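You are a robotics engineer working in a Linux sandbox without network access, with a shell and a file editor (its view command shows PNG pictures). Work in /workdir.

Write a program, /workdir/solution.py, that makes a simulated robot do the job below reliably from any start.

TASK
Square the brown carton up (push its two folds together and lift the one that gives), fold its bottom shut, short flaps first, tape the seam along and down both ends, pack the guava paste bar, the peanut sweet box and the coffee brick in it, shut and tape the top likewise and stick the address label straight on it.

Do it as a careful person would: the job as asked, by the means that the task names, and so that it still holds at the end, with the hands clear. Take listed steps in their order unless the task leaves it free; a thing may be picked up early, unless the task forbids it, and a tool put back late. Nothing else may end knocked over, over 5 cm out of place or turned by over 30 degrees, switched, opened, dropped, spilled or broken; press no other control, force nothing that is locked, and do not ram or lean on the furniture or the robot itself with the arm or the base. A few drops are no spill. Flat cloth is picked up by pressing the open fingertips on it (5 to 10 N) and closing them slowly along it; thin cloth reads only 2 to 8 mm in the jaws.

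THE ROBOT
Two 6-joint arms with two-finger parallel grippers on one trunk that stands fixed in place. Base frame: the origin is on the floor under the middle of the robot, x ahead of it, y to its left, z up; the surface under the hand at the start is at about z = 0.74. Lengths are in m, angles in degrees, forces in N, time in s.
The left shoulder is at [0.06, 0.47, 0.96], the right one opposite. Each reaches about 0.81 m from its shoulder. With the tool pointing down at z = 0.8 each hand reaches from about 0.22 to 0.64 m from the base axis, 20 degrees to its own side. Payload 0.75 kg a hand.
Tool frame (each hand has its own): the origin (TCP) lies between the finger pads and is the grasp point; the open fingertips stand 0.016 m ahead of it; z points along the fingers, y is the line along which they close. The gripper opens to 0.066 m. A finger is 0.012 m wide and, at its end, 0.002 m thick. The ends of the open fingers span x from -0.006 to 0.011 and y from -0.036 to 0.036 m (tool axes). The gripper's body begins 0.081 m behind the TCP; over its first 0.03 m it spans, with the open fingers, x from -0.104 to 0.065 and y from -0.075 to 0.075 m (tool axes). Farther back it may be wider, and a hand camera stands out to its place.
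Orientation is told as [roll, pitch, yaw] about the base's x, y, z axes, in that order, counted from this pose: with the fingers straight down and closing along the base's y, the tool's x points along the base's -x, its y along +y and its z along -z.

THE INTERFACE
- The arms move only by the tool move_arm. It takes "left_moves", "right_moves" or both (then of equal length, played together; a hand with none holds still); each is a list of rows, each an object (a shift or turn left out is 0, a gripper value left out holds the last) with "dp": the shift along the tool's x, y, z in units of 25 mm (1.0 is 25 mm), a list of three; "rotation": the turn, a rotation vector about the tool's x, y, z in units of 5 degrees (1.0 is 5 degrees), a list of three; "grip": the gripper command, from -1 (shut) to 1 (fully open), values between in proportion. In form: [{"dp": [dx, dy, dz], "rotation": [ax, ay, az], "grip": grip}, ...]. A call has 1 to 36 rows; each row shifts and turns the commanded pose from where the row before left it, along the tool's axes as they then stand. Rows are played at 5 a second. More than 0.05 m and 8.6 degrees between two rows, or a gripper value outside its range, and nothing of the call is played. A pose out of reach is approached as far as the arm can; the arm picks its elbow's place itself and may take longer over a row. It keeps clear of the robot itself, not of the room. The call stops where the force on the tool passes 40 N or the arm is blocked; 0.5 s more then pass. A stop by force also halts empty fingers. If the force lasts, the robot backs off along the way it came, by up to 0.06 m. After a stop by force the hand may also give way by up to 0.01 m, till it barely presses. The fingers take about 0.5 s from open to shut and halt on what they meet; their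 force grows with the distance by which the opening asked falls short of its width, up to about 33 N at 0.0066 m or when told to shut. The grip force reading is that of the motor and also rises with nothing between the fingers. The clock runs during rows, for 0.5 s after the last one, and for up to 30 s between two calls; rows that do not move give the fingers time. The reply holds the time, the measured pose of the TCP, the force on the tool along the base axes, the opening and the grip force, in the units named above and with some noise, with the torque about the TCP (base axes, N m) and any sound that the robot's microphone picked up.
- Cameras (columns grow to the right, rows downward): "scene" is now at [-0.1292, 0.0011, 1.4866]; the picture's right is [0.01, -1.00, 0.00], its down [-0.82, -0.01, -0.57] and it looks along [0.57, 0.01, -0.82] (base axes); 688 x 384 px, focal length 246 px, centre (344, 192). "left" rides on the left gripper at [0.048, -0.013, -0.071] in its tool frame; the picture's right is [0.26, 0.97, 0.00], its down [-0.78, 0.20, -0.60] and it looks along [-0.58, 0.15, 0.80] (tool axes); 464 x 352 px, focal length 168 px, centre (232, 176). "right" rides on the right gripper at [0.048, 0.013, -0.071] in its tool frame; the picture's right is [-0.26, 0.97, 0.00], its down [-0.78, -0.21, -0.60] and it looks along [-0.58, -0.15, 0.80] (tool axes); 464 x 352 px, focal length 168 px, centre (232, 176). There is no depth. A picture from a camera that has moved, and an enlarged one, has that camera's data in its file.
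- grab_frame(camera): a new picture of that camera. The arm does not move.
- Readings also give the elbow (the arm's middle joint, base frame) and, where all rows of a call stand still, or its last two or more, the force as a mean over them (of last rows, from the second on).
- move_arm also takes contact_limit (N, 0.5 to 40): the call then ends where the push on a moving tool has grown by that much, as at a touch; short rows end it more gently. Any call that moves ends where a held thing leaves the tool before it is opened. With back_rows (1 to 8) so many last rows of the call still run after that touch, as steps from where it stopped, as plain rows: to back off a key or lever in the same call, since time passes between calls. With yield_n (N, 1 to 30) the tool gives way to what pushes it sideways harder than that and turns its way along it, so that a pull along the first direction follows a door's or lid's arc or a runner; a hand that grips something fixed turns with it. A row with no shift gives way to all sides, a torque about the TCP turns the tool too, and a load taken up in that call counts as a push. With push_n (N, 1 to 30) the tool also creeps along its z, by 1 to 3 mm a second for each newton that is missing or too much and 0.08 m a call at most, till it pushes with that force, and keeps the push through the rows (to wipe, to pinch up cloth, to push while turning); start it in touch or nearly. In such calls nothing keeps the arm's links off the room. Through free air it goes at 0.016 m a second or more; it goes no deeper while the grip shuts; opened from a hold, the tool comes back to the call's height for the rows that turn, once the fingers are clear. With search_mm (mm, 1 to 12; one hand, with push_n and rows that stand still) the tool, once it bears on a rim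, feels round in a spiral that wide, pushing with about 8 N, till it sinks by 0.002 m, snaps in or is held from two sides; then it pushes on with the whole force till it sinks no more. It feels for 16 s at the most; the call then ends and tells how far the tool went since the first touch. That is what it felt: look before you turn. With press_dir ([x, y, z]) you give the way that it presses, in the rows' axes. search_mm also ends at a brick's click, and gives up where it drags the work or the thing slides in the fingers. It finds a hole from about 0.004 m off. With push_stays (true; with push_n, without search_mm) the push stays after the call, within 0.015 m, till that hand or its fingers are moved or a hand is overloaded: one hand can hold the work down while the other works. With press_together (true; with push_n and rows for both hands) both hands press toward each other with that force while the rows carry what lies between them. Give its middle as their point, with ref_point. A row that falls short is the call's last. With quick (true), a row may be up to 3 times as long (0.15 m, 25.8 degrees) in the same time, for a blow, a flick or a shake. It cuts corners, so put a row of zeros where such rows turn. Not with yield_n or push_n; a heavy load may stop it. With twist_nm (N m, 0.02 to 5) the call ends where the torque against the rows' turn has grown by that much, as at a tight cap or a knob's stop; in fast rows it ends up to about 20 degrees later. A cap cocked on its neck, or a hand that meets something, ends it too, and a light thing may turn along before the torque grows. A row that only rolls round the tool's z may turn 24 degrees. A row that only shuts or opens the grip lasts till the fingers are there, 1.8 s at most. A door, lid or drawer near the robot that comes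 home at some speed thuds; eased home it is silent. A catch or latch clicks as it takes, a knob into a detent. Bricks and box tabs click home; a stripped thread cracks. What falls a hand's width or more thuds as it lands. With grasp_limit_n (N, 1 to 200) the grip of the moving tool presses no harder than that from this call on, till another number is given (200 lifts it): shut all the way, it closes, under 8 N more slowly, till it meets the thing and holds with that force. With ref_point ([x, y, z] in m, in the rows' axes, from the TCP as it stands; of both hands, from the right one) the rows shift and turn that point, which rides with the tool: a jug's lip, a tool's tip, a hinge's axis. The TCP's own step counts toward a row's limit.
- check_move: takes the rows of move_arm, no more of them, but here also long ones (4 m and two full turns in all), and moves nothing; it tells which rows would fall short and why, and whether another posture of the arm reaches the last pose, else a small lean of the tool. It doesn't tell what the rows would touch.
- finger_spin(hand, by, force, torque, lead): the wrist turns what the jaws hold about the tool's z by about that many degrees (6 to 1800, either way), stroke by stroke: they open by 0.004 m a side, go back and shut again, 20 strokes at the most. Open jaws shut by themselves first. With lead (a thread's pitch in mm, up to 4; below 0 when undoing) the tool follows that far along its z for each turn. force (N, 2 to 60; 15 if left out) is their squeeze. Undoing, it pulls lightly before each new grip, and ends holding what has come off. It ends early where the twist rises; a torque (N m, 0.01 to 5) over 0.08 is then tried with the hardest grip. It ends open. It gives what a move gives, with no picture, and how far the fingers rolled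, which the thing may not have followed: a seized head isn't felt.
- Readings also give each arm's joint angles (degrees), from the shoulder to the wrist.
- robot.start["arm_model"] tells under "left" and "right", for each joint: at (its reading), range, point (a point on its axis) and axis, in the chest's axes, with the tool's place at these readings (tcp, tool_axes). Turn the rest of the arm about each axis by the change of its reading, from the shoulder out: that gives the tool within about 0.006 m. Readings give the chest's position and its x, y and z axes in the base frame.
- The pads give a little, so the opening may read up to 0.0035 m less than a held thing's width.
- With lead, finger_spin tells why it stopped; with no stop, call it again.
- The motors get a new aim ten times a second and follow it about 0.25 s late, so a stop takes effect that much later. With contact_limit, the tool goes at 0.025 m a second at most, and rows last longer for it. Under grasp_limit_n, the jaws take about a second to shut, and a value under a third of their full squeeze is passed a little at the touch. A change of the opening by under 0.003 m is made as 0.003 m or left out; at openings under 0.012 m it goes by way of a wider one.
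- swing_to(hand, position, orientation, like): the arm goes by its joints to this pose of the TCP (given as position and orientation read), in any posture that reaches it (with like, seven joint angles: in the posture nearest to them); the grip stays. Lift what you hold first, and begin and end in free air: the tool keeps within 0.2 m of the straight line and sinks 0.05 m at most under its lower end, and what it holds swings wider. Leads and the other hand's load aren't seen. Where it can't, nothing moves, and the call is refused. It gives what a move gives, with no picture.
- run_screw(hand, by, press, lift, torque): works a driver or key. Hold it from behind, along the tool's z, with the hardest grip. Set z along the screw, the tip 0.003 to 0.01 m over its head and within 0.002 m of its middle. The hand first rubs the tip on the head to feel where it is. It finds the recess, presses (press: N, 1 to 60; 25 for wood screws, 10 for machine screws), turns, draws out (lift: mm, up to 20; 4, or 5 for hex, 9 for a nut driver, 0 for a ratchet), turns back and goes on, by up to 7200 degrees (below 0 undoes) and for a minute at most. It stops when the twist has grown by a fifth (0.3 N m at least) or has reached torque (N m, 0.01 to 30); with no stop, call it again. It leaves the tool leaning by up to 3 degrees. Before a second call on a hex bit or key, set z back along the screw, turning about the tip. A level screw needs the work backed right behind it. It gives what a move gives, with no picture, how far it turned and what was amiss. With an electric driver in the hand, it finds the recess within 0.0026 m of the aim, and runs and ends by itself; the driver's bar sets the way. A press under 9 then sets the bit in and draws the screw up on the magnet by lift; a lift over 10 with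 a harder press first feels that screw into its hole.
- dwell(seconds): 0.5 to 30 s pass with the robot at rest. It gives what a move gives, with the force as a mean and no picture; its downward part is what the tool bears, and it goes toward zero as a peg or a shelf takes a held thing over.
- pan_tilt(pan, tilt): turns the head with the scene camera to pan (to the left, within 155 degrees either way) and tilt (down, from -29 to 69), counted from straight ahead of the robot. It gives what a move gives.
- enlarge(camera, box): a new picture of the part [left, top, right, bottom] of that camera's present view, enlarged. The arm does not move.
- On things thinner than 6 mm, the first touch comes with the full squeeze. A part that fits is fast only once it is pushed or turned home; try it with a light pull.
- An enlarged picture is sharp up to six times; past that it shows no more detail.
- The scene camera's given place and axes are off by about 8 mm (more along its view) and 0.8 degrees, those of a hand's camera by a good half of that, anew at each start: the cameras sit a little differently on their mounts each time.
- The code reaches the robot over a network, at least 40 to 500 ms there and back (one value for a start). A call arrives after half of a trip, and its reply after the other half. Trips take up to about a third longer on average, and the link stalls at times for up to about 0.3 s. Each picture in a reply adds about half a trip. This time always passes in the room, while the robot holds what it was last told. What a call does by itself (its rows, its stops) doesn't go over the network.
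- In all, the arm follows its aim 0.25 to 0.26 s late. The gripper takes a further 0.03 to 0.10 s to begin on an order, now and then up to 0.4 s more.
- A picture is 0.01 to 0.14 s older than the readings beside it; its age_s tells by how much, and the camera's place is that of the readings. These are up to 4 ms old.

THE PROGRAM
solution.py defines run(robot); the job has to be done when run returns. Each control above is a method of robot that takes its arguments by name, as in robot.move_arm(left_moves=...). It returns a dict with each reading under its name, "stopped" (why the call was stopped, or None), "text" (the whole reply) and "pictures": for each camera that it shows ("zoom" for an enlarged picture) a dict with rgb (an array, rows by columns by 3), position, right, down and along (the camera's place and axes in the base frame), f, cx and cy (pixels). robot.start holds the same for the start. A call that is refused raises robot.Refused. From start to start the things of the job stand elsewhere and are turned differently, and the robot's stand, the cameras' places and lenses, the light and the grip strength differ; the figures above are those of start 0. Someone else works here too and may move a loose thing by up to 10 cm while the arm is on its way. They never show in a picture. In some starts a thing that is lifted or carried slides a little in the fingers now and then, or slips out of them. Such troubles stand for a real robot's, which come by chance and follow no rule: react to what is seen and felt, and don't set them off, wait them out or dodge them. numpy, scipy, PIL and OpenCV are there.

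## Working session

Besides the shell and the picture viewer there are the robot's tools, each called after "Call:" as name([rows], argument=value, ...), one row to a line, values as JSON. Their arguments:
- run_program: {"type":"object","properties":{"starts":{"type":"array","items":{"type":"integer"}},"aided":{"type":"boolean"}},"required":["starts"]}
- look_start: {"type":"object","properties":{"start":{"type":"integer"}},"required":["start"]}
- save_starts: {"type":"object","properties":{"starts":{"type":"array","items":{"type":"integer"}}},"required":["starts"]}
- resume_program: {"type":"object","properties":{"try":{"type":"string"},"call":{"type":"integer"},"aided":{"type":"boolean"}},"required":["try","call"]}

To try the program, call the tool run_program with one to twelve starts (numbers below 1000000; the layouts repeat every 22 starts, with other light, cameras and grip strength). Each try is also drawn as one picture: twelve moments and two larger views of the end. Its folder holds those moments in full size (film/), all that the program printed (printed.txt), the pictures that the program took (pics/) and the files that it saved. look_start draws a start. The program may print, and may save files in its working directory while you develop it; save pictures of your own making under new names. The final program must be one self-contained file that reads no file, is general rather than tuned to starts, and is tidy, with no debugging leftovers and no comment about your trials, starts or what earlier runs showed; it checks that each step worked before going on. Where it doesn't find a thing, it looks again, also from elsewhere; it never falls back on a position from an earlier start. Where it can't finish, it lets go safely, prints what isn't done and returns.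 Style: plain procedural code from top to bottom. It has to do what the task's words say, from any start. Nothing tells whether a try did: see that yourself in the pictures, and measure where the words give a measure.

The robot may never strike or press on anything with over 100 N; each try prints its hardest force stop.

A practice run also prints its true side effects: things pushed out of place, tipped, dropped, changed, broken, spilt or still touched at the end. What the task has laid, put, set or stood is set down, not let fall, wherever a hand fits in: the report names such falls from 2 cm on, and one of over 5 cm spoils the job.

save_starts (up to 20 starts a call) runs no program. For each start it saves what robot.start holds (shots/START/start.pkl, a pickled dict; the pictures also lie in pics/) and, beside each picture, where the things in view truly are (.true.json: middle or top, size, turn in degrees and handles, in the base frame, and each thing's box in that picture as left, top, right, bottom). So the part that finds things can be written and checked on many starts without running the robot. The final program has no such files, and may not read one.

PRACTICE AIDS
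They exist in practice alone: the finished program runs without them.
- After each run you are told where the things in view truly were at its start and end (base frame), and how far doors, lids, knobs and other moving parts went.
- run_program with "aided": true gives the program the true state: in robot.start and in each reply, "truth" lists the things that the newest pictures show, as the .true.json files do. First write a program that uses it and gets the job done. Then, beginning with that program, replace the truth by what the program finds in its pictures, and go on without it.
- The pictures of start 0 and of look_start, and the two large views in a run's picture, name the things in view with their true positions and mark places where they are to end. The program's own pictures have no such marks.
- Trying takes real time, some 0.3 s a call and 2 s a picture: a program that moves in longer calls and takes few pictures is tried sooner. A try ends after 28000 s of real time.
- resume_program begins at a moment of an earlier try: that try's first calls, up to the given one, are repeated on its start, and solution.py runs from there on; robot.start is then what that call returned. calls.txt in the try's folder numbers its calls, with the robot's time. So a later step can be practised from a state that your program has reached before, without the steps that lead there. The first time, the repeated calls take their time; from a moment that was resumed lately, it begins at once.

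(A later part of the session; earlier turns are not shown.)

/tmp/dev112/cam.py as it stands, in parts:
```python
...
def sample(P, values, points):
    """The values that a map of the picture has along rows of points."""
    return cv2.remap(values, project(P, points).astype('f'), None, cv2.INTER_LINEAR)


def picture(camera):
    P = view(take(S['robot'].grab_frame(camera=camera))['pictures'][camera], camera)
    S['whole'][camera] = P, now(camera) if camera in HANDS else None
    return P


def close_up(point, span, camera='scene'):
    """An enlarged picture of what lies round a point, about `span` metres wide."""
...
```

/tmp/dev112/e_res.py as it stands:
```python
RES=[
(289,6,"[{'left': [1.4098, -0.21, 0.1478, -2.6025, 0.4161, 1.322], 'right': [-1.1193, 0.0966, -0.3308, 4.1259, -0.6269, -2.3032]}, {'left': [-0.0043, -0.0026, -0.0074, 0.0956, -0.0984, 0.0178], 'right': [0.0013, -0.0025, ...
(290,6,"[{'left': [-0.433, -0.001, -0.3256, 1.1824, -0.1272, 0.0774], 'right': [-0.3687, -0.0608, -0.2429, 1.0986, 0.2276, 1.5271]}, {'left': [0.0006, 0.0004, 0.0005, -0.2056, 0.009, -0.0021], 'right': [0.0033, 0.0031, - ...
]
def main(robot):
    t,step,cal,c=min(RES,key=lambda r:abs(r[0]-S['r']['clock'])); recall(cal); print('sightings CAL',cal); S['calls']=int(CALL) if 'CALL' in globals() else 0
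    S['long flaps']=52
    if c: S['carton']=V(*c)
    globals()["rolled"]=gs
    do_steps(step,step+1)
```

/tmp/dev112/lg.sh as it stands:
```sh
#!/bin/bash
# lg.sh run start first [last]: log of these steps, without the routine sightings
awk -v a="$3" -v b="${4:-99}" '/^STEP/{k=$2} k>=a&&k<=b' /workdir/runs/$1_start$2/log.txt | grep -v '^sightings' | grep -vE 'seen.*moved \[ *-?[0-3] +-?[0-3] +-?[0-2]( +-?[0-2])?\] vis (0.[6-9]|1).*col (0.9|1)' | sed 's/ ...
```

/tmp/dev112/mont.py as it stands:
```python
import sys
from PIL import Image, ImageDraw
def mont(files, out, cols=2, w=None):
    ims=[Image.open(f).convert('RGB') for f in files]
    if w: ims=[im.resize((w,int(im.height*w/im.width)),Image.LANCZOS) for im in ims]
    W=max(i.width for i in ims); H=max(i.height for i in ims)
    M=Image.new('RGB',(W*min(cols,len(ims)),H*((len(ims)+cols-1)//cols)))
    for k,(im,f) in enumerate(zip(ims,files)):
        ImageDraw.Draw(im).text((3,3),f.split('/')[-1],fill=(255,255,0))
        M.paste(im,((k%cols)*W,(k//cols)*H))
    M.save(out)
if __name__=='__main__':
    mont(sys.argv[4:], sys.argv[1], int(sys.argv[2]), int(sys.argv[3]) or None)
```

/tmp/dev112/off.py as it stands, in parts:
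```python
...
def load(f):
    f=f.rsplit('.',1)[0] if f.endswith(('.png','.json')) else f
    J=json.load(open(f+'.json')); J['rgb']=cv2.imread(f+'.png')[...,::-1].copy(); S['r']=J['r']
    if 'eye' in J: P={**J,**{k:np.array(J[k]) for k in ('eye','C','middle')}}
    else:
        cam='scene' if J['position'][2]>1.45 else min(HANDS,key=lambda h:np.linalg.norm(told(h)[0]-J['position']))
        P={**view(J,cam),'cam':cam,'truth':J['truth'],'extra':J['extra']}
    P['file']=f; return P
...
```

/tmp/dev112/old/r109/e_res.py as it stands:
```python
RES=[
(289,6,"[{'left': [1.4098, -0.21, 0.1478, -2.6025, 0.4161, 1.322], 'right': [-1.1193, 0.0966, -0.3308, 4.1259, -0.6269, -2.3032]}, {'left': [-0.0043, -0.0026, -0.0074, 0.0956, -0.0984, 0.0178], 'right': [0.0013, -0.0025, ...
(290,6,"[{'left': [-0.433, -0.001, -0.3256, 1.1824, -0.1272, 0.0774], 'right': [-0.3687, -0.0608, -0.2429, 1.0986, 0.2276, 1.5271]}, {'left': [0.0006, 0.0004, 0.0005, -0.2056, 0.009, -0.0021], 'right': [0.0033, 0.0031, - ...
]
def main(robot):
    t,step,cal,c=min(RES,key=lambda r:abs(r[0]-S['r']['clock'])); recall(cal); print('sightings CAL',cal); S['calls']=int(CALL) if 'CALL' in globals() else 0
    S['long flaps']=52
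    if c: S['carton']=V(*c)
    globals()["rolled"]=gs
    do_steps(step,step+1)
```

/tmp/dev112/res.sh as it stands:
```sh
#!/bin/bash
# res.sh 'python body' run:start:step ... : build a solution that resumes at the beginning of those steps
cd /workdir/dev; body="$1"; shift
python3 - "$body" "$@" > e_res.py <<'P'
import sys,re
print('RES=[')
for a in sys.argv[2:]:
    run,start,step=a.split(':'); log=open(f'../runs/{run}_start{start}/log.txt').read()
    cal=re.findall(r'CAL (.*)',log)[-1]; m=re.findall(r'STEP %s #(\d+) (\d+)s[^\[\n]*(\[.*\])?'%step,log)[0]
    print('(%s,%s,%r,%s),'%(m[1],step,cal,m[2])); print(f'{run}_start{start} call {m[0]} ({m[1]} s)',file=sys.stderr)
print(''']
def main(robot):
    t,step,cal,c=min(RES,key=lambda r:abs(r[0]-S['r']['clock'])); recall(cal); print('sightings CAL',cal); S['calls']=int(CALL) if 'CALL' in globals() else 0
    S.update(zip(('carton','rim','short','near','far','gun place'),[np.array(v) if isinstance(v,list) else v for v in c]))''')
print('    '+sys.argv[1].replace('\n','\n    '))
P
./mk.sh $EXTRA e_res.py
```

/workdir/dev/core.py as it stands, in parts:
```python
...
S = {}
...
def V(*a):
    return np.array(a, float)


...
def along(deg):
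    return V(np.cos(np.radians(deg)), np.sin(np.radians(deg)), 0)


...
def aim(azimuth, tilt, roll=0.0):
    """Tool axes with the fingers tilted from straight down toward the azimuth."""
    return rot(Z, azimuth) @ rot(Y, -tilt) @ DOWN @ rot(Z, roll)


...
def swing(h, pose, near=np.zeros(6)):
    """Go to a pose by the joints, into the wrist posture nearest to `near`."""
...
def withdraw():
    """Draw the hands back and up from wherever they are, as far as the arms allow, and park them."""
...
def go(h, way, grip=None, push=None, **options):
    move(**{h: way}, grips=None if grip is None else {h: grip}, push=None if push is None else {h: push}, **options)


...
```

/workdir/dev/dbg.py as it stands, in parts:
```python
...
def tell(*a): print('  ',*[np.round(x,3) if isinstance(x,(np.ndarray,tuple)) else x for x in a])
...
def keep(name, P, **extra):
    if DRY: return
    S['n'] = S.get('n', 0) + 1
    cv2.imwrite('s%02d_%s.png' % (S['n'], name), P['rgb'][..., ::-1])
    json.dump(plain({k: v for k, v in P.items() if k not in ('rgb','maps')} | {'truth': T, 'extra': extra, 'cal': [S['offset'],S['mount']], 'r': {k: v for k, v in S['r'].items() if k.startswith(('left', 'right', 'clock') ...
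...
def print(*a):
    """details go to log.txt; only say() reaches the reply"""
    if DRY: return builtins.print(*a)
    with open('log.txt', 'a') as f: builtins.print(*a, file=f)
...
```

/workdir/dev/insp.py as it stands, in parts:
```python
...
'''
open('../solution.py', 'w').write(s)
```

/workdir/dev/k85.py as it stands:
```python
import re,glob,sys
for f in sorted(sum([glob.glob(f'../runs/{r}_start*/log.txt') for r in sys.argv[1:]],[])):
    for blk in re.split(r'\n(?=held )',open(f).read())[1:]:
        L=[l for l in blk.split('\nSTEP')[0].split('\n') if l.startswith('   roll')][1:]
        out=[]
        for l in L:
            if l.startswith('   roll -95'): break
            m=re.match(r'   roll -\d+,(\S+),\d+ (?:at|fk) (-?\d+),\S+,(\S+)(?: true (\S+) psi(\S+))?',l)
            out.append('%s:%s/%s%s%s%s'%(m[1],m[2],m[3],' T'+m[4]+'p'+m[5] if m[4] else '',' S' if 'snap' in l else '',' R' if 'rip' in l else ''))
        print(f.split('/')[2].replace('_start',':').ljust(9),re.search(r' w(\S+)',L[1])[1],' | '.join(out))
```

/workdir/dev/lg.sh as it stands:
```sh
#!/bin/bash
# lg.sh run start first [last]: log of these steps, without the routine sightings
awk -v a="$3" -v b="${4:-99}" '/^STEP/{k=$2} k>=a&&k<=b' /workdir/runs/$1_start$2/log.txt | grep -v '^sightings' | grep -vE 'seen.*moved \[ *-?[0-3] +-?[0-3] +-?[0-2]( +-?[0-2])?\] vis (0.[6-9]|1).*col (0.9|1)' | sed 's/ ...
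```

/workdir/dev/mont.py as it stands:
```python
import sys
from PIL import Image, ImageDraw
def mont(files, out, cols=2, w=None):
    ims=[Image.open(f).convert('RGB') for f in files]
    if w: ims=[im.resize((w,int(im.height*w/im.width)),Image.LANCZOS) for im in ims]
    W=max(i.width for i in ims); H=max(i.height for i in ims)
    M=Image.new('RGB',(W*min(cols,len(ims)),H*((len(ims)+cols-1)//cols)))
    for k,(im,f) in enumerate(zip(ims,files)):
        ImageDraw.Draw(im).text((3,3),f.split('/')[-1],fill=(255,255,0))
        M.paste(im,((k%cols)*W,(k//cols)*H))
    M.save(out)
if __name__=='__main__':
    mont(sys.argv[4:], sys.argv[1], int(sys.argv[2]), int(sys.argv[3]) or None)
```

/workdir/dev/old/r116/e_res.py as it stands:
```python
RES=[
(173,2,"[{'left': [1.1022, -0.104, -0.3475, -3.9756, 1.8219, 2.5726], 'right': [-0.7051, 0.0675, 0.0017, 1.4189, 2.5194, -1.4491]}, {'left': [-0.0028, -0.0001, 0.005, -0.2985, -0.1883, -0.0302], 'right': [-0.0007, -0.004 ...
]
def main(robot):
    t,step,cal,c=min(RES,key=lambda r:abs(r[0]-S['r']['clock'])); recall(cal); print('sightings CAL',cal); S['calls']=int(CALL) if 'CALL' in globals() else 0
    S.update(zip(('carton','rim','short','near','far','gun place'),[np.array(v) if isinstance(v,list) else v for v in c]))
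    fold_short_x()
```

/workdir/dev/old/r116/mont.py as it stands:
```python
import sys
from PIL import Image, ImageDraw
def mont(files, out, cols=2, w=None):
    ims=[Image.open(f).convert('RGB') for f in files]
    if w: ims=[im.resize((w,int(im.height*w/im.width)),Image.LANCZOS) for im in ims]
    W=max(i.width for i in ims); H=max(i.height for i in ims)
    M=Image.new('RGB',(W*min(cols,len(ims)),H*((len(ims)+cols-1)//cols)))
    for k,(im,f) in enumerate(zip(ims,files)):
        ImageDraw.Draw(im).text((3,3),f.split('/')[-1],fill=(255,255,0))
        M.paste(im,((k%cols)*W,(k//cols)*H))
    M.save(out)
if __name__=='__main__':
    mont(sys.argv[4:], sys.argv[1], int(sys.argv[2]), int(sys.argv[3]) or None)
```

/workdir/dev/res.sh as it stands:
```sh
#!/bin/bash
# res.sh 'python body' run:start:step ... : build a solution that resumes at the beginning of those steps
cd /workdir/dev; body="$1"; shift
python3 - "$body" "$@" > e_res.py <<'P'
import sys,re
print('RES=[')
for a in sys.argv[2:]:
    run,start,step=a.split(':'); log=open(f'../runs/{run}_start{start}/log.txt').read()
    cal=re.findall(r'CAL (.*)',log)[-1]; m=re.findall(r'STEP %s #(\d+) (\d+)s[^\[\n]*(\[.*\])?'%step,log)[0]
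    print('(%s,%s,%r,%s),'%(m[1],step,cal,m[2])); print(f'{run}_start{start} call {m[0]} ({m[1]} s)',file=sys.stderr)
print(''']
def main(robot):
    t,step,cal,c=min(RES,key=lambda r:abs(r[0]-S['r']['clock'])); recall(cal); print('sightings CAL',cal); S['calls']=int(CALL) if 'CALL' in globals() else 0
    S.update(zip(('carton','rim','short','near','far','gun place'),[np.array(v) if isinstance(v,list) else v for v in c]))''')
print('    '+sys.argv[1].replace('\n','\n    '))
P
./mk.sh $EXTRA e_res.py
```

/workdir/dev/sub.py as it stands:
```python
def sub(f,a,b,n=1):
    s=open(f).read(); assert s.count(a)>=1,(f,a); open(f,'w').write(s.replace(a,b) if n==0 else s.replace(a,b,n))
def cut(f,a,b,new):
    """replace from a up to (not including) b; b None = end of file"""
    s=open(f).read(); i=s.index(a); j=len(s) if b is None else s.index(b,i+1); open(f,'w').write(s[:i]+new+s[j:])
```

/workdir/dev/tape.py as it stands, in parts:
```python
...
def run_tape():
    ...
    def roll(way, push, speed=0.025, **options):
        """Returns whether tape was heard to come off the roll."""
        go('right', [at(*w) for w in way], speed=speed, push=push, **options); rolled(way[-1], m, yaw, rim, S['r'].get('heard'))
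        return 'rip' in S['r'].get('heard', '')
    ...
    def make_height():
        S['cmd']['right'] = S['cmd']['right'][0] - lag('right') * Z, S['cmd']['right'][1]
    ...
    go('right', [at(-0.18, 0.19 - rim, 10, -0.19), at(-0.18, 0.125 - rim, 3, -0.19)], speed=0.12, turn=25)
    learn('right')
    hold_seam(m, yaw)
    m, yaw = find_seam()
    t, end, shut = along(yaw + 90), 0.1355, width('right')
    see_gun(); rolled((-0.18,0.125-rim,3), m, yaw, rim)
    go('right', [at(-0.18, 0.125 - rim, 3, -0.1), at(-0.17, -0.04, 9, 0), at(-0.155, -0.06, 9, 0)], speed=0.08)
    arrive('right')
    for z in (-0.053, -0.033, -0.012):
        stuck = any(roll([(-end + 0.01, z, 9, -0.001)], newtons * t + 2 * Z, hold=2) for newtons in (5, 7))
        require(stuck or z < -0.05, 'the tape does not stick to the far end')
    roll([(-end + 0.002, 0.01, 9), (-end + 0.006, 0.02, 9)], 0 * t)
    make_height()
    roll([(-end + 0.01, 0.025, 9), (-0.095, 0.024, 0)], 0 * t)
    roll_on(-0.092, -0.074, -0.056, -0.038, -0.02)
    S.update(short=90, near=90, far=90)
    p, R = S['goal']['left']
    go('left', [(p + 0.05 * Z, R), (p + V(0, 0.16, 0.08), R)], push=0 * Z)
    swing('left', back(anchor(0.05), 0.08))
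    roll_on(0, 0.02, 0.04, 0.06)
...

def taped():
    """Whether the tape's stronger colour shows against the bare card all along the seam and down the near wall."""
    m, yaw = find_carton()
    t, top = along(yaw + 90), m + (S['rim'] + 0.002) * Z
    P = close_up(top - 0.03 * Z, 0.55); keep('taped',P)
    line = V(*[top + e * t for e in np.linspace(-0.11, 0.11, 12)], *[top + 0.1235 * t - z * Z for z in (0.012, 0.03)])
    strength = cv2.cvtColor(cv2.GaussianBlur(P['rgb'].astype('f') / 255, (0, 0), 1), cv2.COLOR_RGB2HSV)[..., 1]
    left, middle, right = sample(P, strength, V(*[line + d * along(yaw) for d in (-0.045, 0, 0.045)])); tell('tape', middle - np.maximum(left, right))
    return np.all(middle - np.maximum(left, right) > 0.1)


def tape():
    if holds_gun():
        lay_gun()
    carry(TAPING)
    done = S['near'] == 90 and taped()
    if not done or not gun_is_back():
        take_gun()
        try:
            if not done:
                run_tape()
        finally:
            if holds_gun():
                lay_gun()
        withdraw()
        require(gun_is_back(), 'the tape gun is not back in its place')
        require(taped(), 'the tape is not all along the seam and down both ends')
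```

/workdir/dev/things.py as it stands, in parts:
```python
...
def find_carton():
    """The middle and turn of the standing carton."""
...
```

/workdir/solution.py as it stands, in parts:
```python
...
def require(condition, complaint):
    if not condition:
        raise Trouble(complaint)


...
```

```bash
cd /workdir/dev; mkdir -p old/r147; cp core.py cam.py see.py cal.py things.py sq.py turn.py flap.py tape.py pack.py label.py job.py dbg.py old/r147/; cat k82.py | head -20; cat > k87.py <<'EOF'
import sys, glob, json, numpy as np, cv2
sys.path.insert(0, 'old/f146')
import solution as s, re
np.set_printoptions(precision=2, suppress=True, linewidth=200)
for f in sorted(sum([glob.glob('../runs/%s_start*/s*_taped.json' % r) for r in sys.argv[1:]], [])):
    P = json.load(open(f)); P = {k: np.array(v) if k in ('eye', 'C', 'middle') else v for k, v in P.items()}
    P['rgb'] = cv2.imread(f[:-4] + 'png')[..., ::-1]
    log = open(f.rsplit('/', 1)[0] + '/log.txt').read()
    steps = [(int(a), eval(b)) for a, b in re.findall(r'STEP \d+ #\d+ (\d+)s[^\[\n]*(\[.*\])', log) if b != '[]']
    nxt = [b for a, b in steps if a >= P['r']['clock'] - 2]
    if not nxt: continue
    (x, y, yaw), rim = nxt[0][:2]
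    m = s.V(x, y, .74); t, top = s.along(yaw + 90), m + (rim + 0.002) * s.Z
    line = s.V(*[top + e * t for e in np.linspace(-0.11, 0.11, 12)], *[top + 0.1235 * t - z * s.Z for z in (0.012, 0.03)])
    im = cv2.GaussianBlur(P['rgb'].astype('f') / 255, (0, 0), 1.5); out = []
    for a in (cv2.cvtColor(im, cv2.COLOR_RGB2HSV)[..., 1], np.log((im[..., 0] + .01) / (im[..., 1] + .01))):
        l, c, r = s.sample(P, a, s.V(*[line + d * s.along(yaw) for d in (-0.045, 0, 0.045)])); d = c - np.maximum(l, r); out.append(s.V(d[:12].min(), *d[12:]))
    print(f.split('/')[2].ljust(14), *out)
EOF
python3 k87.py 145 137 | awk '{print}' | pr -2 -t -w 150
```

```text
exec(open('off.py').read())
for r in sys.argv[1:]:
  for d in sorted(glob.glob(f'../runs/{r}_start*')):
    out=[]
    for f in sorted(glob.glob(d+'/s*_taped.png')):
        P=load(f); T=P['truth']; rim=INVERTED if T['inside']['top'][2]>0.9 and P['r']['clock']-T['inside']['at']<200 else UPRIGHT
        best=None
        for rim in (INVERTED,UPRIGHT):
            x=fit([P],carton(rim,90,90,90),V(0.405,-0.04,62),V(0.008,0.008,4)); s=support(P,carton(rim,90,90,90)(*x))
            if best is None or s>best[0]: best=s,x,rim
        _,x,rim=best; n,t=along(x[2]),along(x[2]+90); top=V(*x[:2],TABLE+rim+0.002)
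        line=V(*[top+0.1235*t-z*Z for z in np.arange(-0.01,0.09,0.001)])
        sat=cv2.cvtColor(cv2.GaussianBlur(P['rgb'].astype('f')/255,(0,0),1),cv2.COLOR_RGB2HSV)[...,1]
        a,b,c=sample(P,sat,V(*[line+k*n for k in (-0.045,0,0.045)])); on=(b-np.maximum(a,c)>0.1)
        out.append('%s%d'%('B' if rim==INVERTED else 'T',(np.flatnonzero(~on[20:]).tolist()+[80])[0]+10))
    print(d.split('/')[-1],*out)
137_start44    [0.27 0.34 0.3 ] [0.26 0.38 0.35]			   137_start61	  [0.38 0.46 0.45] [0.3	 0.39 0.38]
137_start44    [0.28 0.27 0.21] [0.27 0.33 0.29]			   145_start1001  [0.26 0.32 0.31] [0.25 0.36 0.34]
137_start45    [0.29 0.41 0.4 ] [0.25 0.38 0.38]			   145_start1001  [0.26 0.24 0.21] [0.26 0.29 0.28]
137_start45    [0.3  0.38 0.38] [0.26 0.38 0.38]			   145_start1002  [0.28 0.27 0.27] [0.25 0.34 0.32]
137_start47    [0.26 0.3  0.29] [0.26 0.4  0.39]			   145_start1002  [0.29 0.21 0.2 ] [0.28 0.3  0.25]
137_start47    [0.26 0.28 0.27] [0.27 0.38 0.38]			   145_start1003  [0.24 0.29 0.3 ] [0.26 0.38 0.37]
137_start51    [0.27 0.32 0.3 ] [0.24 0.33 0.33]			   145_start1003  [0.26 0.23 0.22] [0.28 0.3  0.28]
137_start51    [0.27 0.23 0.2 ] [0.27 0.28 0.26]			   145_start1004  [0.34 0.41 0.4 ] [0.29 0.41 0.4 ]
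137_start54    [0.23 0.35 0.33] [0.22 0.36 0.34]			   145_start1004  [0.35 0.39 0.36] [0.3	 0.41 0.41]
137_start54    [0.25 0.32 0.29] [0.27 0.32 0.31]			   145_start1012  [0.36 0.42 0.39] [0.27 0.37 0.34]
137_start55    [0.3  0.31 0.32] [0.28 0.34 0.35]			   145_start1012  [0.36 0.29 0.26] [0.29 0.31 0.29]
137_start55    [0.3  0.24 0.21] [0.29 0.3  0.29]			   145_start1013  [0.29 0.42 0.4 ] [0.25 0.41 0.4 ]
137_start56    [0.28 0.3  0.29] [0.27 0.38 0.38]			   145_start1013  [0.31 0.38 0.34] [0.27 0.4  0.38]
137_start56    [0.28 0.25 0.22] [0.29 0.33 0.3 ]			   145_start1014  [0.25 0.33 0.32] [0.22 0.34 0.34]
137_start57    [0.26 0.35 0.32] [0.25 0.36 0.35]			   145_start1014  [0.26 0.31 0.28] [0.24 0.35 0.31]
137_start57    [0.26 0.26 0.23] [0.26 0.31 0.28]			   145_start1015  [0.28 0.31 0.33] [0.27 0.39 0.42]
137_start58    [0.29 0.35 0.34] [0.23 0.38 0.37]			   145_start1015  [0.28 0.32 0.3 ] [0.29 0.44 0.44]
137_start58    [ 0.3   0.31 -0.01] [ 0.25  0.36 -0.01]			   145_start1016  [0.28 0.32 0.3 ] [0.24 0.33 0.32]
137_start58    [ 0.3   0.32 -0.01] [ 0.25  0.36 -0.  ]			   145_start1016  [0.29 0.21 0.2 ] [0.26 0.28 0.26]
137_start58    [ 0.3   0.31 -0.01] [ 0.25  0.36 -0.01]			   145_start47	  [0.26 0.31 0.3 ] [0.26 0.4  0.39]
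137_start58    [0.3  0.31 0.31] [0.26 0.36 0.36]			   145_start47	  [0.26 0.28 0.26] [0.27 0.38 0.37]
137_start59    [0.28 0.3  0.3 ] [0.27 0.33 0.35]			   145_start58	  [0.29 0.34 0.33] [0.23 0.37 0.36]
137_start59    [0.29 0.27 0.23] [0.29 0.31 0.3 ]			   145_start58	  [0.29 0.33 0.31] [0.25 0.39 0.37]
137_start60    [0.26 0.31 0.3 ] [0.26 0.35 0.33]			   145_start61	  [0.38 0.46 0.46] [0.29 0.37 0.37]
137_start60    [0.26 0.25 0.2 ] [0.27 0.31 0.25]			   145_start61	  [0.39 0.45 0.41] [0.3	 0.38 0.35]
137_start61    [0.38 0.46 0.46] [0.28 0.38 0.37]
```

```bash
cd /workdir/dev; python3 - <<'EOF'
from sub import *
cut('tape.py','def taped():','def tape():','''def taped():
    """Whether there is tape all along the seam and down both ends; the right hand's camera looks at the far one."""
    def shows(P, *places):
        """Whether the tape's redder colour shows at these places, against the bare card to both sides."""
        light = np.log(cv2.GaussianBlur(P['rgb'].astype('f'), (0, 0), 2) + 2.5)
        lines = V(*[[top + e * t + n * along(yaw) - depth * Z for e, depth in places] for n in (-0.045, 0, 0.045)])
        left, middle, right = sample(P, light[..., 0] - light[..., 1], lines); tell('tape', middle - np.maximum(left, right)); keep('taped' if len(places) > 2 else 'far', P, m=m, yaw=yaw, rim=S['rim'])
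        return np.all(middle - np.maximum(left, right) > 0.06)
    m, yaw = find_carton()
    t, top, end = along(yaw + 90), m + (S['rim'] + 0.002) * Z, 0.1235
    if not shows(close_up(top - 0.03 * Z, 0.55), *[(e, 0) for e in np.linspace(-0.11, 0.11, 12)], (end, 0.012), (end, 0.03)):
        return False
    p, R = top - 0.225 * t - 0.11 * along(yaw) + (0.084 - 0.3 * S['rim']) * Z, aim(45, 20, -90)
    swing('right', (p + 0.07 * Z, R), V(0, 0, 0, 0, 60, -100))
    go('right', (p, R), grip=1)
    picture('right')
    P = close_up(top - end * t - 0.04 * Z, 0.3, 'right')
    withdraw()
    return shows(P, (-end, 0.01), (-end, 0.03))


''')
EOF
cat > x6.py <<'EOF'
rolled0 = rolled
def rolled(w, m, yaw, rim, h=None):
    (gs if -0.14 < w[0] < -0.1 else rolled0)(w, m, yaw, rim, h)
EOF
EXTRA=x6.py ./res.sh 'do_steps(12,12)' 145:47:12 145:1012:12 145:1016:12
```

```text
145_start47 call 445 (640 s)
145_start1012 call 462 (790 s)
145_start1016 call 480 (790 s)
```

```bash
cd /workdir/dev; EXTRA=x6.py ./res.sh 'do_steps(12,12)' 145:47:12 145:1012:12; grep -c TROUBLE ../runs/145_start1012/log.txt
```

```text
0145_start47 call 445 (640 s)
145_start1012 call 462 (790 s)
```

Call:
resume_program(try="145_start1012", call=462, aided=true)

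```text
start 1012: the program ran to its end; ended at 923 s after 122 calls; force stops 5, the hardest at 40 N; side effects: none; picture: runs/148_start1012/film.png
truly, at the start (base frame, m): brown carton middle [0.45, 0.11, 0.742], turned -90.0 degrees; guava paste bar middle [0.307, 0.355, 0.759], turned 1.0 degrees; brown carton inside top [0.405, 0.11, 0.828], turned -90.0 degrees; peanut sweet box middle [0.461, 0.325, 0.759], turned -27.0 degrees; coffee brick middle [0.645, 0.319, 0.761], turned 19.0 degrees; address label middle [0.525, -0.43, 0.815], turned -90.0 degrees; brown carton back bottom flap middle [0.356, -0.06, 0.752], turned to 0.0 degrees (shut 90.0, open 0.0); brown carton back wall middle [0.45, -0.06, 0.752], turned to 178.0 degrees (shut 90.0, open 0.0); brown carton front bottom flap middle [0.356, 0.11, 0.742], turned to 0.0 degrees (shut 90.0, open 0.0); brown carton back top flap middle [0.544, -0.06, 0.752], turned to 0.0 degrees (shut 90.0, open 0.0); red tape gun middle [0.449, -0.276, 0.769], turned 2.0 degrees; brown carton left bottom flap middle [0.36, 0.145, 0.749], turned to 0.0 degrees (shut 90.0, open 0.0); brown carton left wall middle [0.45, 0.145, 0.749], turned to 2.0 degrees (shut 90.0, open 0.0); brown carton front top flap middle [0.544, 0.11, 0.742], turned to 0.0 degrees (shut 90.0, open 0.0); brown carton left top flap middle [0.54, 0.145, 0.749], turned to 0.0 degrees (shut 90.0, open 0.0)
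truly, at the end (base frame, m): brown carton middle [0.33, -0.083, 0.863], turned 96.0 degrees; guava paste bar middle [0.487, -0.171, 0.767], turned -112.0 degrees; peanut sweet box middle [0.455, 0.145, 0.759], turned -28.0 degrees; coffee brick middle [0.452, 0.061, 0.761], turned -46.0 degrees; address label middle [0.525, -0.433, 0.815], turned -93.0 degrees; brown carton back bottom flap middle [0.392, 0.064, 0.863], turned to 52.1 degrees (shut 90.0, open 0.0); brown carton back wall middle [0.312, 0.09, 0.864], turned to 90.5 degrees (shut 90.0, open 0.0); brown carton front top flap middle [0.237, -0.092, 0.863], turned to 1.2 degrees (shut 90.0, open 0.0); brown carton left bottom flap middle [0.37, 0.008, 0.942], turned to 87.1 degrees (shut 90.0, open 0.0); brown carton back top flap middle [0.219, 0.079, 0.864], turned to 1.5 degrees (shut 90.0, open 0.0); brown carton front bottom flap middle [0.41, -0.046, 0.864], turned to 41.6 degrees (shut 90.0, open 0.0); brown carton left wall middle [0.321, 0.002, 0.985], turned to 89.5 degrees (shut 90.0, open 0.0); brown carton right wall middle [0.321, 0.004, 0.742], turned to 89.5 degrees (shut 90.0, open 0.0); brown carton left top flap middle [0.232, -0.007, 0.985], turned to 0.3 degrees (shut 90.0, open 0.0); brown carton right top flap middle [0.232, -0.005, 0.743], turned to 1.2 degrees (shut 90.0, open 0.0); label feeder middle [0.551, -0.434, 0.777], turned -93.0 degrees
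truly, parts that move: brown carton back bottom flap turns from 90 (shut) to 0 (open) degrees: 0 at the start, 0 to 90.3 on the way, 52.1 at the end; brown carton back wall turns from 90 (shut) to 0 (open) degrees: 178 at the start, 45 to 178 on the way, 90.5 at the end; brown carton front bottom flap turns from 90 (shut) to 0 (open) degrees: 0 at the start, -0.2 to 90.3 on the way, 41.6 at the end; brown carton back top flap turns from 90 (shut) to 0 (open) degrees: 0 at the start, -13.7 to 6.9 on the way, 1.5 at the end; brown carton left bottom flap turns from 90 (shut) to 0 (open) degrees: 0 at the start, 0 to 144 on the way, 87.1 at the end; brown carton left wall turns from 90 (shut) to 0 (open) degrees: 2 at the start, 2 to 135 on the way, 89.5 at the end; brown carton front top flap turns from 90 (shut) to 0 (open) degrees: 0 at the start, -1.9 to 8.5 on the way, 1.2 at the end; brown carton left top flap turns from 90 (shut) to 0 (open) degrees: 0 at the start, 0 to 0.3 on the way, 0.3 at the end
TROUBLE #14 796s something was moved while the hand was on its way | tape:1343 carry:974 carton_stays:733 stays:728
TROUBLE #35 821s something was moved while the hand was on its way | tape:1343 carry:974 carton_stays:733 stays:728
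TROUBLE #56 847s something was moved while the hand was on its way | tape:1343 carry:974 carton_stays:733 stays:728
TROUBLE #77 872s something was moved while the hand was on its way | tape:1343 carry:974 carton_stays:733 stays:728
TROUBLE #98 897s something was moved while the hand was on its way | tape:1343 carry:974 carton_stays:733 stays:728
ABORT step 12 Trouble('something was moved while the hand was on its way') tape:1343 carry:974 carton_stays:733 stays:728
```

Call:
resume_program(try="145_start47", call=445, aided=true)

```text
start 47: the program ran to its end; ended at 777 s after 96 calls; force stops 0; side effects: none; picture: runs/149_start47/film.png
truly, at the start (base frame, m): guava paste bar middle [0.385, 0.406, 0.759], turned 57.0 degrees; brown carton inside top [0.391, 0.114, 0.828], turned -96.0 degrees; peanut sweet box middle [0.532, 0.4, 0.759], turned -79.0 degrees; coffee brick middle [0.676, 0.302, 0.761], turned 1.0 degrees; address label middle [0.487, -0.466, 0.815], turned -85.0 degrees; brown carton back bottom flap middle [0.325, -0.05, 0.752], turned to 0.0 degrees (shut 90.0, open 0.0); brown carton back wall middle [0.418, -0.059, 0.752], turned to 178.0 degrees (shut 90.0, open 0.0); brown carton left bottom flap middle [0.35, 0.154, 0.749], turned to 0.0 degrees (shut 90.0, open 0.0); brown carton back top flap middle [0.512, -0.069, 0.752], turned to 0.0 degrees (shut 90.0, open 0.0); brown carton front bottom flap middle [0.342, 0.119, 0.742], turned to 0.0 degrees (shut 90.0, open 0.0); brown carton left wall middle [0.439, 0.145, 0.749], turned to 2.0 degrees (shut 90.0, open 0.0); brown carton front top flap middle [0.529, 0.1, 0.742], turned to 0.0 degrees (shut 90.0, open 0.0); brown carton left top flap middle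 [0.529, 0.135, 0.749], turned to 0.0 degrees (shut 90.0, open 0.0); red tape gun middle [0.556, -0.304, 0.769], turned 4.0 degrees
truly, at the end (base frame, m): brown carton middle [0.449, 0.036, 0.792], turned -29.0 degrees; address label middle [0.487, -0.466, 0.815], turned -85.0 degrees; label feeder middle [0.513, -0.464, 0.777], turned -85.0 degrees
truly, parts that move: brown carton back bottom flap turns from 90 (shut) to 0 (open) degrees: 0 at the start, 0 to 90.5 on the way, 90 at the end; brown carton back wall turns from 90 (shut) to 0 (open) degrees: 178 at the start, 45 to 178 on the way, 90.3 at the end; brown carton left bottom flap turns from 90 (shut) to 0 (open) degrees: 0 at the start, 0 to 144.3 on the way, 89.8 at the end; brown carton back top flap turns from 90 (shut) to 0 (open) degrees: 0 at the start, -1.2 to 90.3 on the way, 90.1 at the end; brown carton front bottom flap turns from 90 (shut) to 0 (open) degrees: 0 at the start, -0.7 to 90.4 on the way, 90 at the end; brown carton left wall turns from 90 (shut) to 0 (open) degrees: 2 at the start, 2 to 135 on the way, 89.7 at the end; brown carton front top flap turns from 90 (shut) to 0 (open) degrees: 0 at the start, -0.1 to 90.3 on the way, 90.3 at the end; brown carton left top flap turns from 90 (shut) to 0 (open) degrees: 0 at the start, 0 to 128.5 on the way, 90 at the end
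ALL DONE 776s
```

```bash
cd /workdir/dev; python3 k85.py 149; W=190 ./lg.sh 149 47 12 | grep -E "roll -1[23]|tape"; ls ../runs/149_start47 | head -30
```

```text
149:47    23.4 -53:-113/-57 T-135,0,-60p13 R | -33:-110/-35 T-136,2,-39p14 S R | -12:-110/-13 T-137,3,-16p14 R | 20:-128/21 T-133,2,18p10
 roll -126,-53,9 fk -113,1,-57 true -135,0,-60 psi13 axis 1,-0 twist -0,0,6 F -11,10,-6 w23.0 box 2,-2,-1 HEARD rip
 roll -126,-33,9 fk -110,4,-35 true -136,2,-39 psi14 axis 0,-0 twist -0,-1,7 F -5,2,-10 w23.4 box 2,-2,-1 HEARD snap, rip
 roll -126,-12,9 fk -110,4,-13 true -137,3,-16 psi14 axis 0,-0 twist -0,-0,8 F -6,1,-9 w23.4 box 3,-2,-1 HEARD rip
 roll -130,20,9 fk -128,5,21 true -133,2,18 psi10 axis -1,1 twist -0,-1,1 F 1,-1,-9 w21.8 box 3,-2,-1 
 tape [0.236 0.227 0.223 0.225 0.224 0.218 0.219 0.209 0.22 0.227 0.209 0.219 0.342 0.31 ]
 tape [0.217 0.246]
calls.txt
film
film.png
log.txt
pics
printed.txt
s01_stays_red3.json
s01_stays_red3.png
s02_fit.json
s02_fit.png
s03_fit.json
s03_fit.png
s04_taped.json
s04_taped.png
s05_far.json
s05_far.png
solution.py
```

```bash
cd /workdir/dev; python3 - <<'EOF'
from sub import *
sub('tape.py','''    for z in (-0.053, -0.033, -0.012):
        stuck = any(roll([(-end + 0.01, z, 9, -0.001)], newtons * t + 2 * Z, hold=2) for newtons in (5, 7))
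        require(stuck or z < -0.05, 'the tape does not stick to the far end')
''','''    stuck = False
    for z in (-0.053, -0.031, -0.008):
        stuck |= any(roll([(-end + 0.01, z, 9, -0.001)], newtons * t + 2 * Z, hold=2) for newtons in (5, 7))
        make_height()
    require(stuck, 'the tape does not stick to the far end')
''')
EOF
EXTRA=x6.py ./res.sh 'do_steps(12,12)' 145:47:12
python3 - <<'EOF'
s=open('../solution.py').read()
s=s.replace("for z in (-0.053, -0.031, -0.008):","for z in (-0.053, -0.031, -0.008) if S.get('troubles') else (-0.06, -0.045, -0.03):")
open('../solution.py','w').write(s)
EOF
```

```text
145_start47 call 445 (640 s)
```

Call:
resume_program(try="145_start47", call=445, aided=true)

```text
start 47: the program ran to its end; ended at 912 s after 190 calls; force stops 0; side effects: none; picture: runs/150_start47/film.png
truly, at the start (base frame, m): guava paste bar middle [0.385, 0.406, 0.759], turned 57.0 degrees; brown carton inside top [0.391, 0.114, 0.828], turned -96.0 degrees; peanut sweet box middle [0.532, 0.4, 0.759], turned -79.0 degrees; coffee brick middle [0.676, 0.302, 0.761], turned 1.0 degrees; address label middle [0.487, -0.466, 0.815], turned -85.0 degrees; brown carton back bottom flap middle [0.325, -0.05, 0.752], turned to 0.0 degrees (shut 90.0, open 0.0); brown carton back wall middle [0.418, -0.059, 0.752], turned to 178.0 degrees (shut 90.0, open 0.0); brown carton left bottom flap middle [0.35, 0.154, 0.749], turned to 0.0 degrees (shut 90.0, open 0.0); brown carton back top flap middle [0.512, -0.069, 0.752], turned to 0.0 degrees (shut 90.0, open 0.0); brown carton front bottom flap middle [0.342, 0.119, 0.742], turned to 0.0 degrees (shut 90.0, open 0.0); brown carton left wall middle [0.439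, 0.145, 0.749], turned to 2.0 degrees (shut 90.0, open 0.0); brown carton front top flap middle [0.529, 0.1, 0.742], turned to 0.0 degrees (shut 90.0, open 0.0); brown carton left top flap middle [0.529, 0.135, 0.749], turned to 0.0 degrees (shut 90.0, open 0.0); red tape gun middle [0.556, -0.304, 0.769], turned 4.0 degrees
truly, at the end (base frame, m): brown carton middle [0.449, 0.036, 0.792], turned -29.0 degrees; address label middle [0.487, -0.466, 0.815], turned -85.0 degrees; label feeder middle [0.513, -0.464, 0.777], turned -85.0 degrees
truly, parts that move: brown carton back bottom flap turns from 90 (shut) to 0 (open) degrees: 0 at the start, 0 to 0 on the way, 0 at the end; brown carton back wall turns from 90 (shut) to 0 (open) degrees: 178 at the start, 90.2 to 178 on the way, 90.3 at the end; brown carton left bottom flap turns from 90 (shut) to 0 (open) degrees: 0 at the start, 0 to 89.7 on the way, 89.7 at the end; brown carton back top flap turns from 90 (shut) to 0 (open) degrees: 0 at the start, 0 to 90.3 on the way, 90.1 at the end; brown carton front bottom flap turns from 90 (shut) to 0 (open) degrees: 0 at the start, 0 to 0 on the way, 0 at the end; brown carton left wall turns from 90 (shut) to 0 (open) degrees: 2 at the start, 2 to 89.8 on the way, 89.7 at the end; brown carton front top flap turns from 90 (shut) to 0 (open) degrees: 0 at the start, 0 to 90.3 on the way, 90.3 at the end; brown carton left top flap turns from 90 (shut) to 0 (open) degrees: 0 at the start, 0 to 90 on the way, 90 at the end
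TROUBLE #89 770s the tape is not all along the seam and down both ends | tape:1357
ALL DONE 912s
```

```bash
cd /workdir/dev; python3 k85.py 150; W=190 ./lg.sh 150 47 12 | grep -E "TROUBLE|tape "; python3 mont.py /tmp/m.png 3 460 ../runs/150_start47/s*_far.png
```

```text
150:47    23.0 -60:-115/-63 T-134,2,-66p13 R | -45:-112/-44 T-136,2,-47p14 | -45:-109/-41 T-137,5,-44p14 S R | -30:-108/-32 T-137,1,-35p14 R | 20:-129/20 T-135,3,15p10
150:47    23.0 -53:-114/-56 T-136,6,-59p13 R | -31:-110/-30 T-136,8,-33p13 S R | -8:-109/-8 T-138,7,-12p14 R | 20:-126/22 T-132,12,17p10
 tape [0.022 0.226 0.224 0.222 0.22 0.215 0.214 0.207 0.219 0.221 0.205 0.212 0.336 0.31 ]
TROUBLE #89 770s the tape is not all along the seam and down both ends | tape:1357
 tape [0.024 0.225 0.223 0.221 0.221 0.213 0.215 0.211 0.219 0.221 0.208 0.215 0.33 0.311]
 tape [0.227 0.226 0.222 0.222 0.22 0.215 0.214 0.207 0.218 0.22 0.207 0.215 0.333 0.31 ]
 tape [0.213 0.237]
```

```bash
cd /workdir/dev; cat pack.py; awk '$2>=625 && $2<=665' ../runs/147_start2004/calls.txt | tr '\n' ';'; echo; echo; awk '$2>=600 && $2<=695' ../runs/147_start1003/calls.txt | tr '\n' ';'; ls ../runs/147_start2004/pics | grep png | tr '\n' ' ' | cut -c1-3000
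```

```text
# ---------------------------------------------------------------- packing

def ware_pose(p, azimuth, lean=0.0, tilt=20):
    """The left hand round a ware whose underside has its middle at p."""
    turn = rot(along(azimuth), lean)
    return p + turn @ (0.035 * Z - 0.002 * along(azimuth)), turn @ aim(azimuth, tilt)


def grasp_for(x):
    """From which end and at what tilt a ware is best taken; None if the arm has no room to spare for any."""
    def spare(azimuth, z):
        pose = ware_pose(V(*x[:2], TABLE + z), azimuth, 0, tilt)
        q = joints('left', pose)
        return min(margin('left', pose), q[2] - 35, abs(q[4]) - 8)
    for tilt in (20, 14, 8, 2, -4):
        room, azimuth = max((min(spare(a, z) for z in (0, 0.03, 0.06, 0.1)), a) for a in (x[2], x[2] + 180))
        if room > 4:
            return azimuth, tilt


def draw_near(name, x):
    """Press on a ware that lies too far off, and drag it toward the shoulder."""
    def fingers(d, z):
        return poke(top - d * along(out) + z * Z, out, np.interp(way - d, (0, 0.2), (12, 40)))
    top = V(*x[:2], TABLE + GOODS[name][1][2])
    out, way = heading(top - SHOULDER['left']), max(np.linalg.norm((top - SHOULDER['left'])[:2]) - 0.52, 0.03)
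    down = {'push_n': 5, 'press_dir': list(fingers(0, 0)[1].T @ -Z)}
    swing('left', fingers(0.03, 0.08))
    go('left', fingers(0, 0.025), grip=0)
    stays(ware(name), x, 0.4, 'left')
    learn('left')
    go('left', fingers(0, 0.004), speed=0.03, hold=5, **down); sh('on','left')
    go('left', fingers(way, 0.004), speed=0.05, **down); sh('drawn','left')
    go('left', fingers(way, 0.1))
    learn('left')
    park('left')


def holds_ware():
    return holds('left', 0.03, 0.062)


def pick(name):
    def over(z):
        return ware_pose(V(*x[:2], TABLE + z), azimuth + wrap(x[2] - azimuth, 180), 0, tilt)
    x = find_ware(name)
    if not grasp_for(x):
        draw_near(name, x)
        x = find_ware(name)
    require(grasp_for(x), 'the %s is out of reach' % name)
    azimuth, tilt = grasp_for(x); tell('grasp', grasp_for(x))
    swing('left', over(0.13))
    go('left', over(0.065), grip=1)
    go('left', over(0.048), speed=0.05, hold=1)
    learn('left')
    x = stays(ware(name), x, 0.6, 'left')
    go('left', over(0.036), speed=0.03, hold=1)
    arrive('left', within=0.002); sh('over','left')
    go('left', over(0), speed=0.05)
    grip('left', -1, grasp_limit_n=14); sh('shut','left')
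    if not holds_ware():
        grip('left', 1)
        raise Trouble('the %s is not between the fingers' % name)
    S['taken']['left'], S['picked'] = (over(0), S['q']['left']), name
    bear('left', GOODS[name][2])
    go('left', over(0.08), speed=0.1)
    shift('left', 0.3 * (V(0.4, 0.35, TABLE) - V(*x[:2], TABLE)) + 0.14 * Z)


def slid(name):
    """How far the held ware has slid ahead through the fingers."""
    def shape(ahead, up, pitch):
        return placed([(colour, block(-size / 2, size / 2) + V(ahead, 0, up))], p, R @ aim(0, 20).T @ rot(Y, pitch))
    (p, R), (colour, size, _) = now('left'), GOODS[name]
    pictures = [picture('left'), close_up(p, 0.45)]; keep('entry',pictures[0]); keep('entry2',pictures[1])
    fits = [fit(pictures, shape, V(pitch / 2000, size[2] / 2 - 0.035, pitch), V(0.005, 0.004, 5), trust=20) for pitch in (0, -60, 60)]
    scores = V(1.1, 1, 1) * [sum(support(P, shape(*x)) for P in pictures) for x in fits]; tell('seat', *[x * (1000, 1000, 1) for x in fits], scores // 100)
    return fits[scores.argmax()][0]


def place(name, side):
    """Lay the held ware across the carton's floor: at its left end (1), its right end (-1) or in the middle (0)."""
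    def at(n, e, z, lean):
        return ware_pose(m + n * along(yaw) + e * along(yaw + 90) + (0.0075 + z) * Z, yaw, lean)
    m, yaw = carton_place()
    swing('left', at(0, 0.21, 0.23, -10))
    wait(0.5)
    require(holds_ware(), 'the %s has slipped out' % name)
    ahead = slid(name)
    if abs(ahead) > 0.018:
        put_back('left', np.sign(ahead))
        raise Trouble('the %s has slid in the fingers' % name)
    go('left', at(0, 0.03, 0.215, -10))
    go('left', at(0, 0.03, 0.195, -10), speed=0.05)
    learn('left')
    carton_stays()
    require(holds_ware(), 'the %s has slipped out' % name)
    go('left', [at(0, 0.02, 0.165, -8), at(0.02, 0.015, 0.125, -5), at(0.02, 0.01, 0.08, 0), at(0.006, 0.02 * side, 0.055, 10 * side)], speed=0.08)
    go('left', [at(0.006, 0.06 * side, 0.03, 22 * side), at(0.01, 0.089 * side, 0.012 * abs(side), 25 * side)], speed=0.05, hold=1); sh('down','left')
    bear('left')
    grip('left', 1)
    go('left', [at(0.012, 0.075 * side, 0.04, 22 * side), at(0.016, 0.02 * side, 0.07, 10 * side), at(0.02, 0.01, 0.12, -5), at(0.02, 0.03, 0.21, -10)], speed=0.1)


def packed(name):
    """Whether the left hand's camera sees the ware's colour on the carton's floor. Shaded card passes for a dark orange."""
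    (m, yaw), colour = carton_place(), GOODS[name][0]
    floor = V(*[[m + rot(Z, yaw) @ V(n, e, 0.038) for n in np.linspace(-0.05, 0.07, 50)] for e in np.linspace(-0.115, 0.115, 90)])
    swing('left', (m + V(-0.035, 0.05, 0.245), aim(-55, 0)))
    go('left', S['goal']['left'], grip=1, hold=2)
    P = picture('left'); keep('inside',P)
    park('left')
    lit = P['rgb'][..., 0] > 70 if colour == 'orange' else 1
    share = np.mean(sample(P, maps(P)[colour] * lit, floor) > 0); tell('inside', share)
    return share > 0.11


def pack(name, side):
    if holds_ware() and not stands_at(SQUARE_ON):
        put_back('left')
    if not holds_ware():
        carry(SQUARE_ON)
        if S.get('picked') == name and packed(name):
            return
        pick(name)
    place(name, side)
    require(packed(name), 'the %s is not in the carton' % name)
315 625.7 s move_arm;316 627.8 s swing_to;317 629.5 s move_arm;318 630.0 s grab_frame;319 632.7 s swing_to;320 633.2 s enlarge;321 634.0 s grab_frame;322 634.7 s enlarge;323 635.5 s enlarge;324 638.6 s swing_to;325 640.0 s move_arm;326 641.7 s move_arm;327 642.2 s enlarge;328 644.3 s move_arm;329 645.7 s move_arm;330 647.5 s move_arm;331 653.7 s move_arm;332 654.9 s move_arm;333 656.6 s move_arm;334 658.2 s move_arm;335 661.2 s swing_to;336 661.6 s enlarge;337 662.4 s grab_frame;338 663.2 s enlarge;339 664.0 s enlarge;

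309 600.8 s move_arm;310 604.4 s move_arm;311 606.4 s swing_to;312 608.0 s move_arm;313 608.5 s grab_frame;314 611.1 s swing_to;315 611.6 s enlarge;316 612.4 s grab_frame;317 613.1 s enlarge;318 613.9 s enlarge;319 617.2 s swing_to;320 618.6 s move_arm;321 620.2 s move_arm;322 620.7 s enlarge;323 621.5 s enlarge;324 623.3 s move_arm;325 624.9 s move_arm;326 628.0 s swing_to;327 628.4 s enlarge;328 630.5 s swing_to;329 632.0 s dwell;330 632.5 s grab_frame;331 633.2 s enlarge;332 634.0 s enlarge;333 636.4 s swing_to;334 637.8 s move_arm;335 639.4 s move_arm;336 639.9 s enlarge;337 641.6 s move_arm;338 643.1 s move_arm;339 645.7 s swing_to;340 646.2 s enlarge;341 649.2 s swing_to;342 652.1 s swing_to;343 653.5 s move_arm;344 653.9 s enlarge;345 656.5 s move_arm;346 659.1 s move_arm;347 660.5 s move_arm;348 661.9 s move_arm;349 663.3 s move_arm;350 664.7 s move_arm;351 666.3 s move_arm;352 668.9 s swing_to;353 670.3 s move_arm;354 672.0 s move_arm;355 674.2 s swing_to;356 674.7 s enlarge;357 676.8 s swing_to;358 678.3 s dwell;359 678.8 s grab_frame;360 679.5 s enlarge;361 680.3 s enlarge;362 682.6 s swing_to;363 684.3 s move_arm;364 685.8 s move_arm;365 687.4 s move_arm;366 690.0 s swing_to;367 690.5 s enlarge;368 693.3 s swing_to;000_left.png 000_right.png 000_scene.png 005_left.png 006_right.png 007_scene.png 008_zoom.png 012_zoom.png 013_zoom.png 017_zoom.png 018_zoom.png 022_zoom.png 023_zoom.png 027_zoom.png 028_zoom.png 032_zoom.png 033_zoom.png 037_zoom.png 038_zoom.png 042_zoom.png 043_zoom.png 048_scene.png 049_zoom.png 050_zoom.png 051_scene.png 052_zoom.png 053_zoom.png 054_scene.png 055_zoom.png 056_zoom.png 057_scene.png 058_zoom.png 059_zoom.png 060_scene.png 061_zoom.png 062_zoom.png 067_zoom.png 107_scene.png 108_zoom.png 109_zoom.png 110_scene.png 111_zoom.png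 112_zoom.png 117_zoom.png 128_zoom.png 129_zoom.png 134_zoom.png 149_zoom.png 153_zoom.png 168_zoom.png 173_zoom.png 192_zoom.png 193_scene.png 194_zoom.png 195_zoom.png 198_zoom.png 205_zoom.png 211_zoom.png 216_zoom.png 217_zoom.png 218_right.png 219_zoom.png 277_scene.png 278_zoom.png 279_zoom.png 280_zoom.png 281_zoom.png 284_right.png 285_zoom.png 289_zoom.png 293_zoom.png 311_zoom.png 312_zoom.png 313_scene.png 314_zoom.png 315_zoom.png 319_zoom.png 327_zoom.png 330_left.png 333_scene.png 334_zoom.png 335_zoom.png 339_zoom.png 347_left.png 348_zoom.png 351_zoom.png 359_left.png 361_zoom.png 362_scene.png 363_zoom.png 364_zoom.png 368_zoom.png 377_zoom.png 378_scene.png 379_zoom.png 380_zoom.png 384_zoom.png 395_left.png 396_zoom.png 399_zoom.png 407_left.png 409_zoom.png 410_scene.png 411_zoom.png 412_zoom.png 415_zoom.png 420_scene.png 421_zoom.png 422_zoom.png 426_zoom.png 434_zoom.png 437_left.png 439_scene.png 440_zoom.png 441_zoom.png 445_zoom.png 453_left.png 454_zoom.png 457_zoom.png 465_left.png 467_zoom.png 471_zoom.png 487_zoom.png 491_zoom.png 505_zoom.png 510_zoom.png 523_zoom.png 527_zoom.png 545_zoom.png 546_scene.png 547_zoom.png 548_zoom.png 551_zoom.png 557_zoom.png 563_zoom.png 567_zoom.png 568_zoom.png 569_right.png 570_zoom.png 624_scene.png 625_zoom.png 626_zoom.png 627_zoom.png 628_zoom.png 631_right.png 632_zoom.png 636_zoom.png 640_zoom.png 653_zoom.png 654_scene.png 655_zoom.png 656_zoom.png 660_zoom.png 665_zoom.png 666_zoom.png 669_zoom.png 692_zoom.png 693_zoom.png 723_zoom.png 724_zoom.png 
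```

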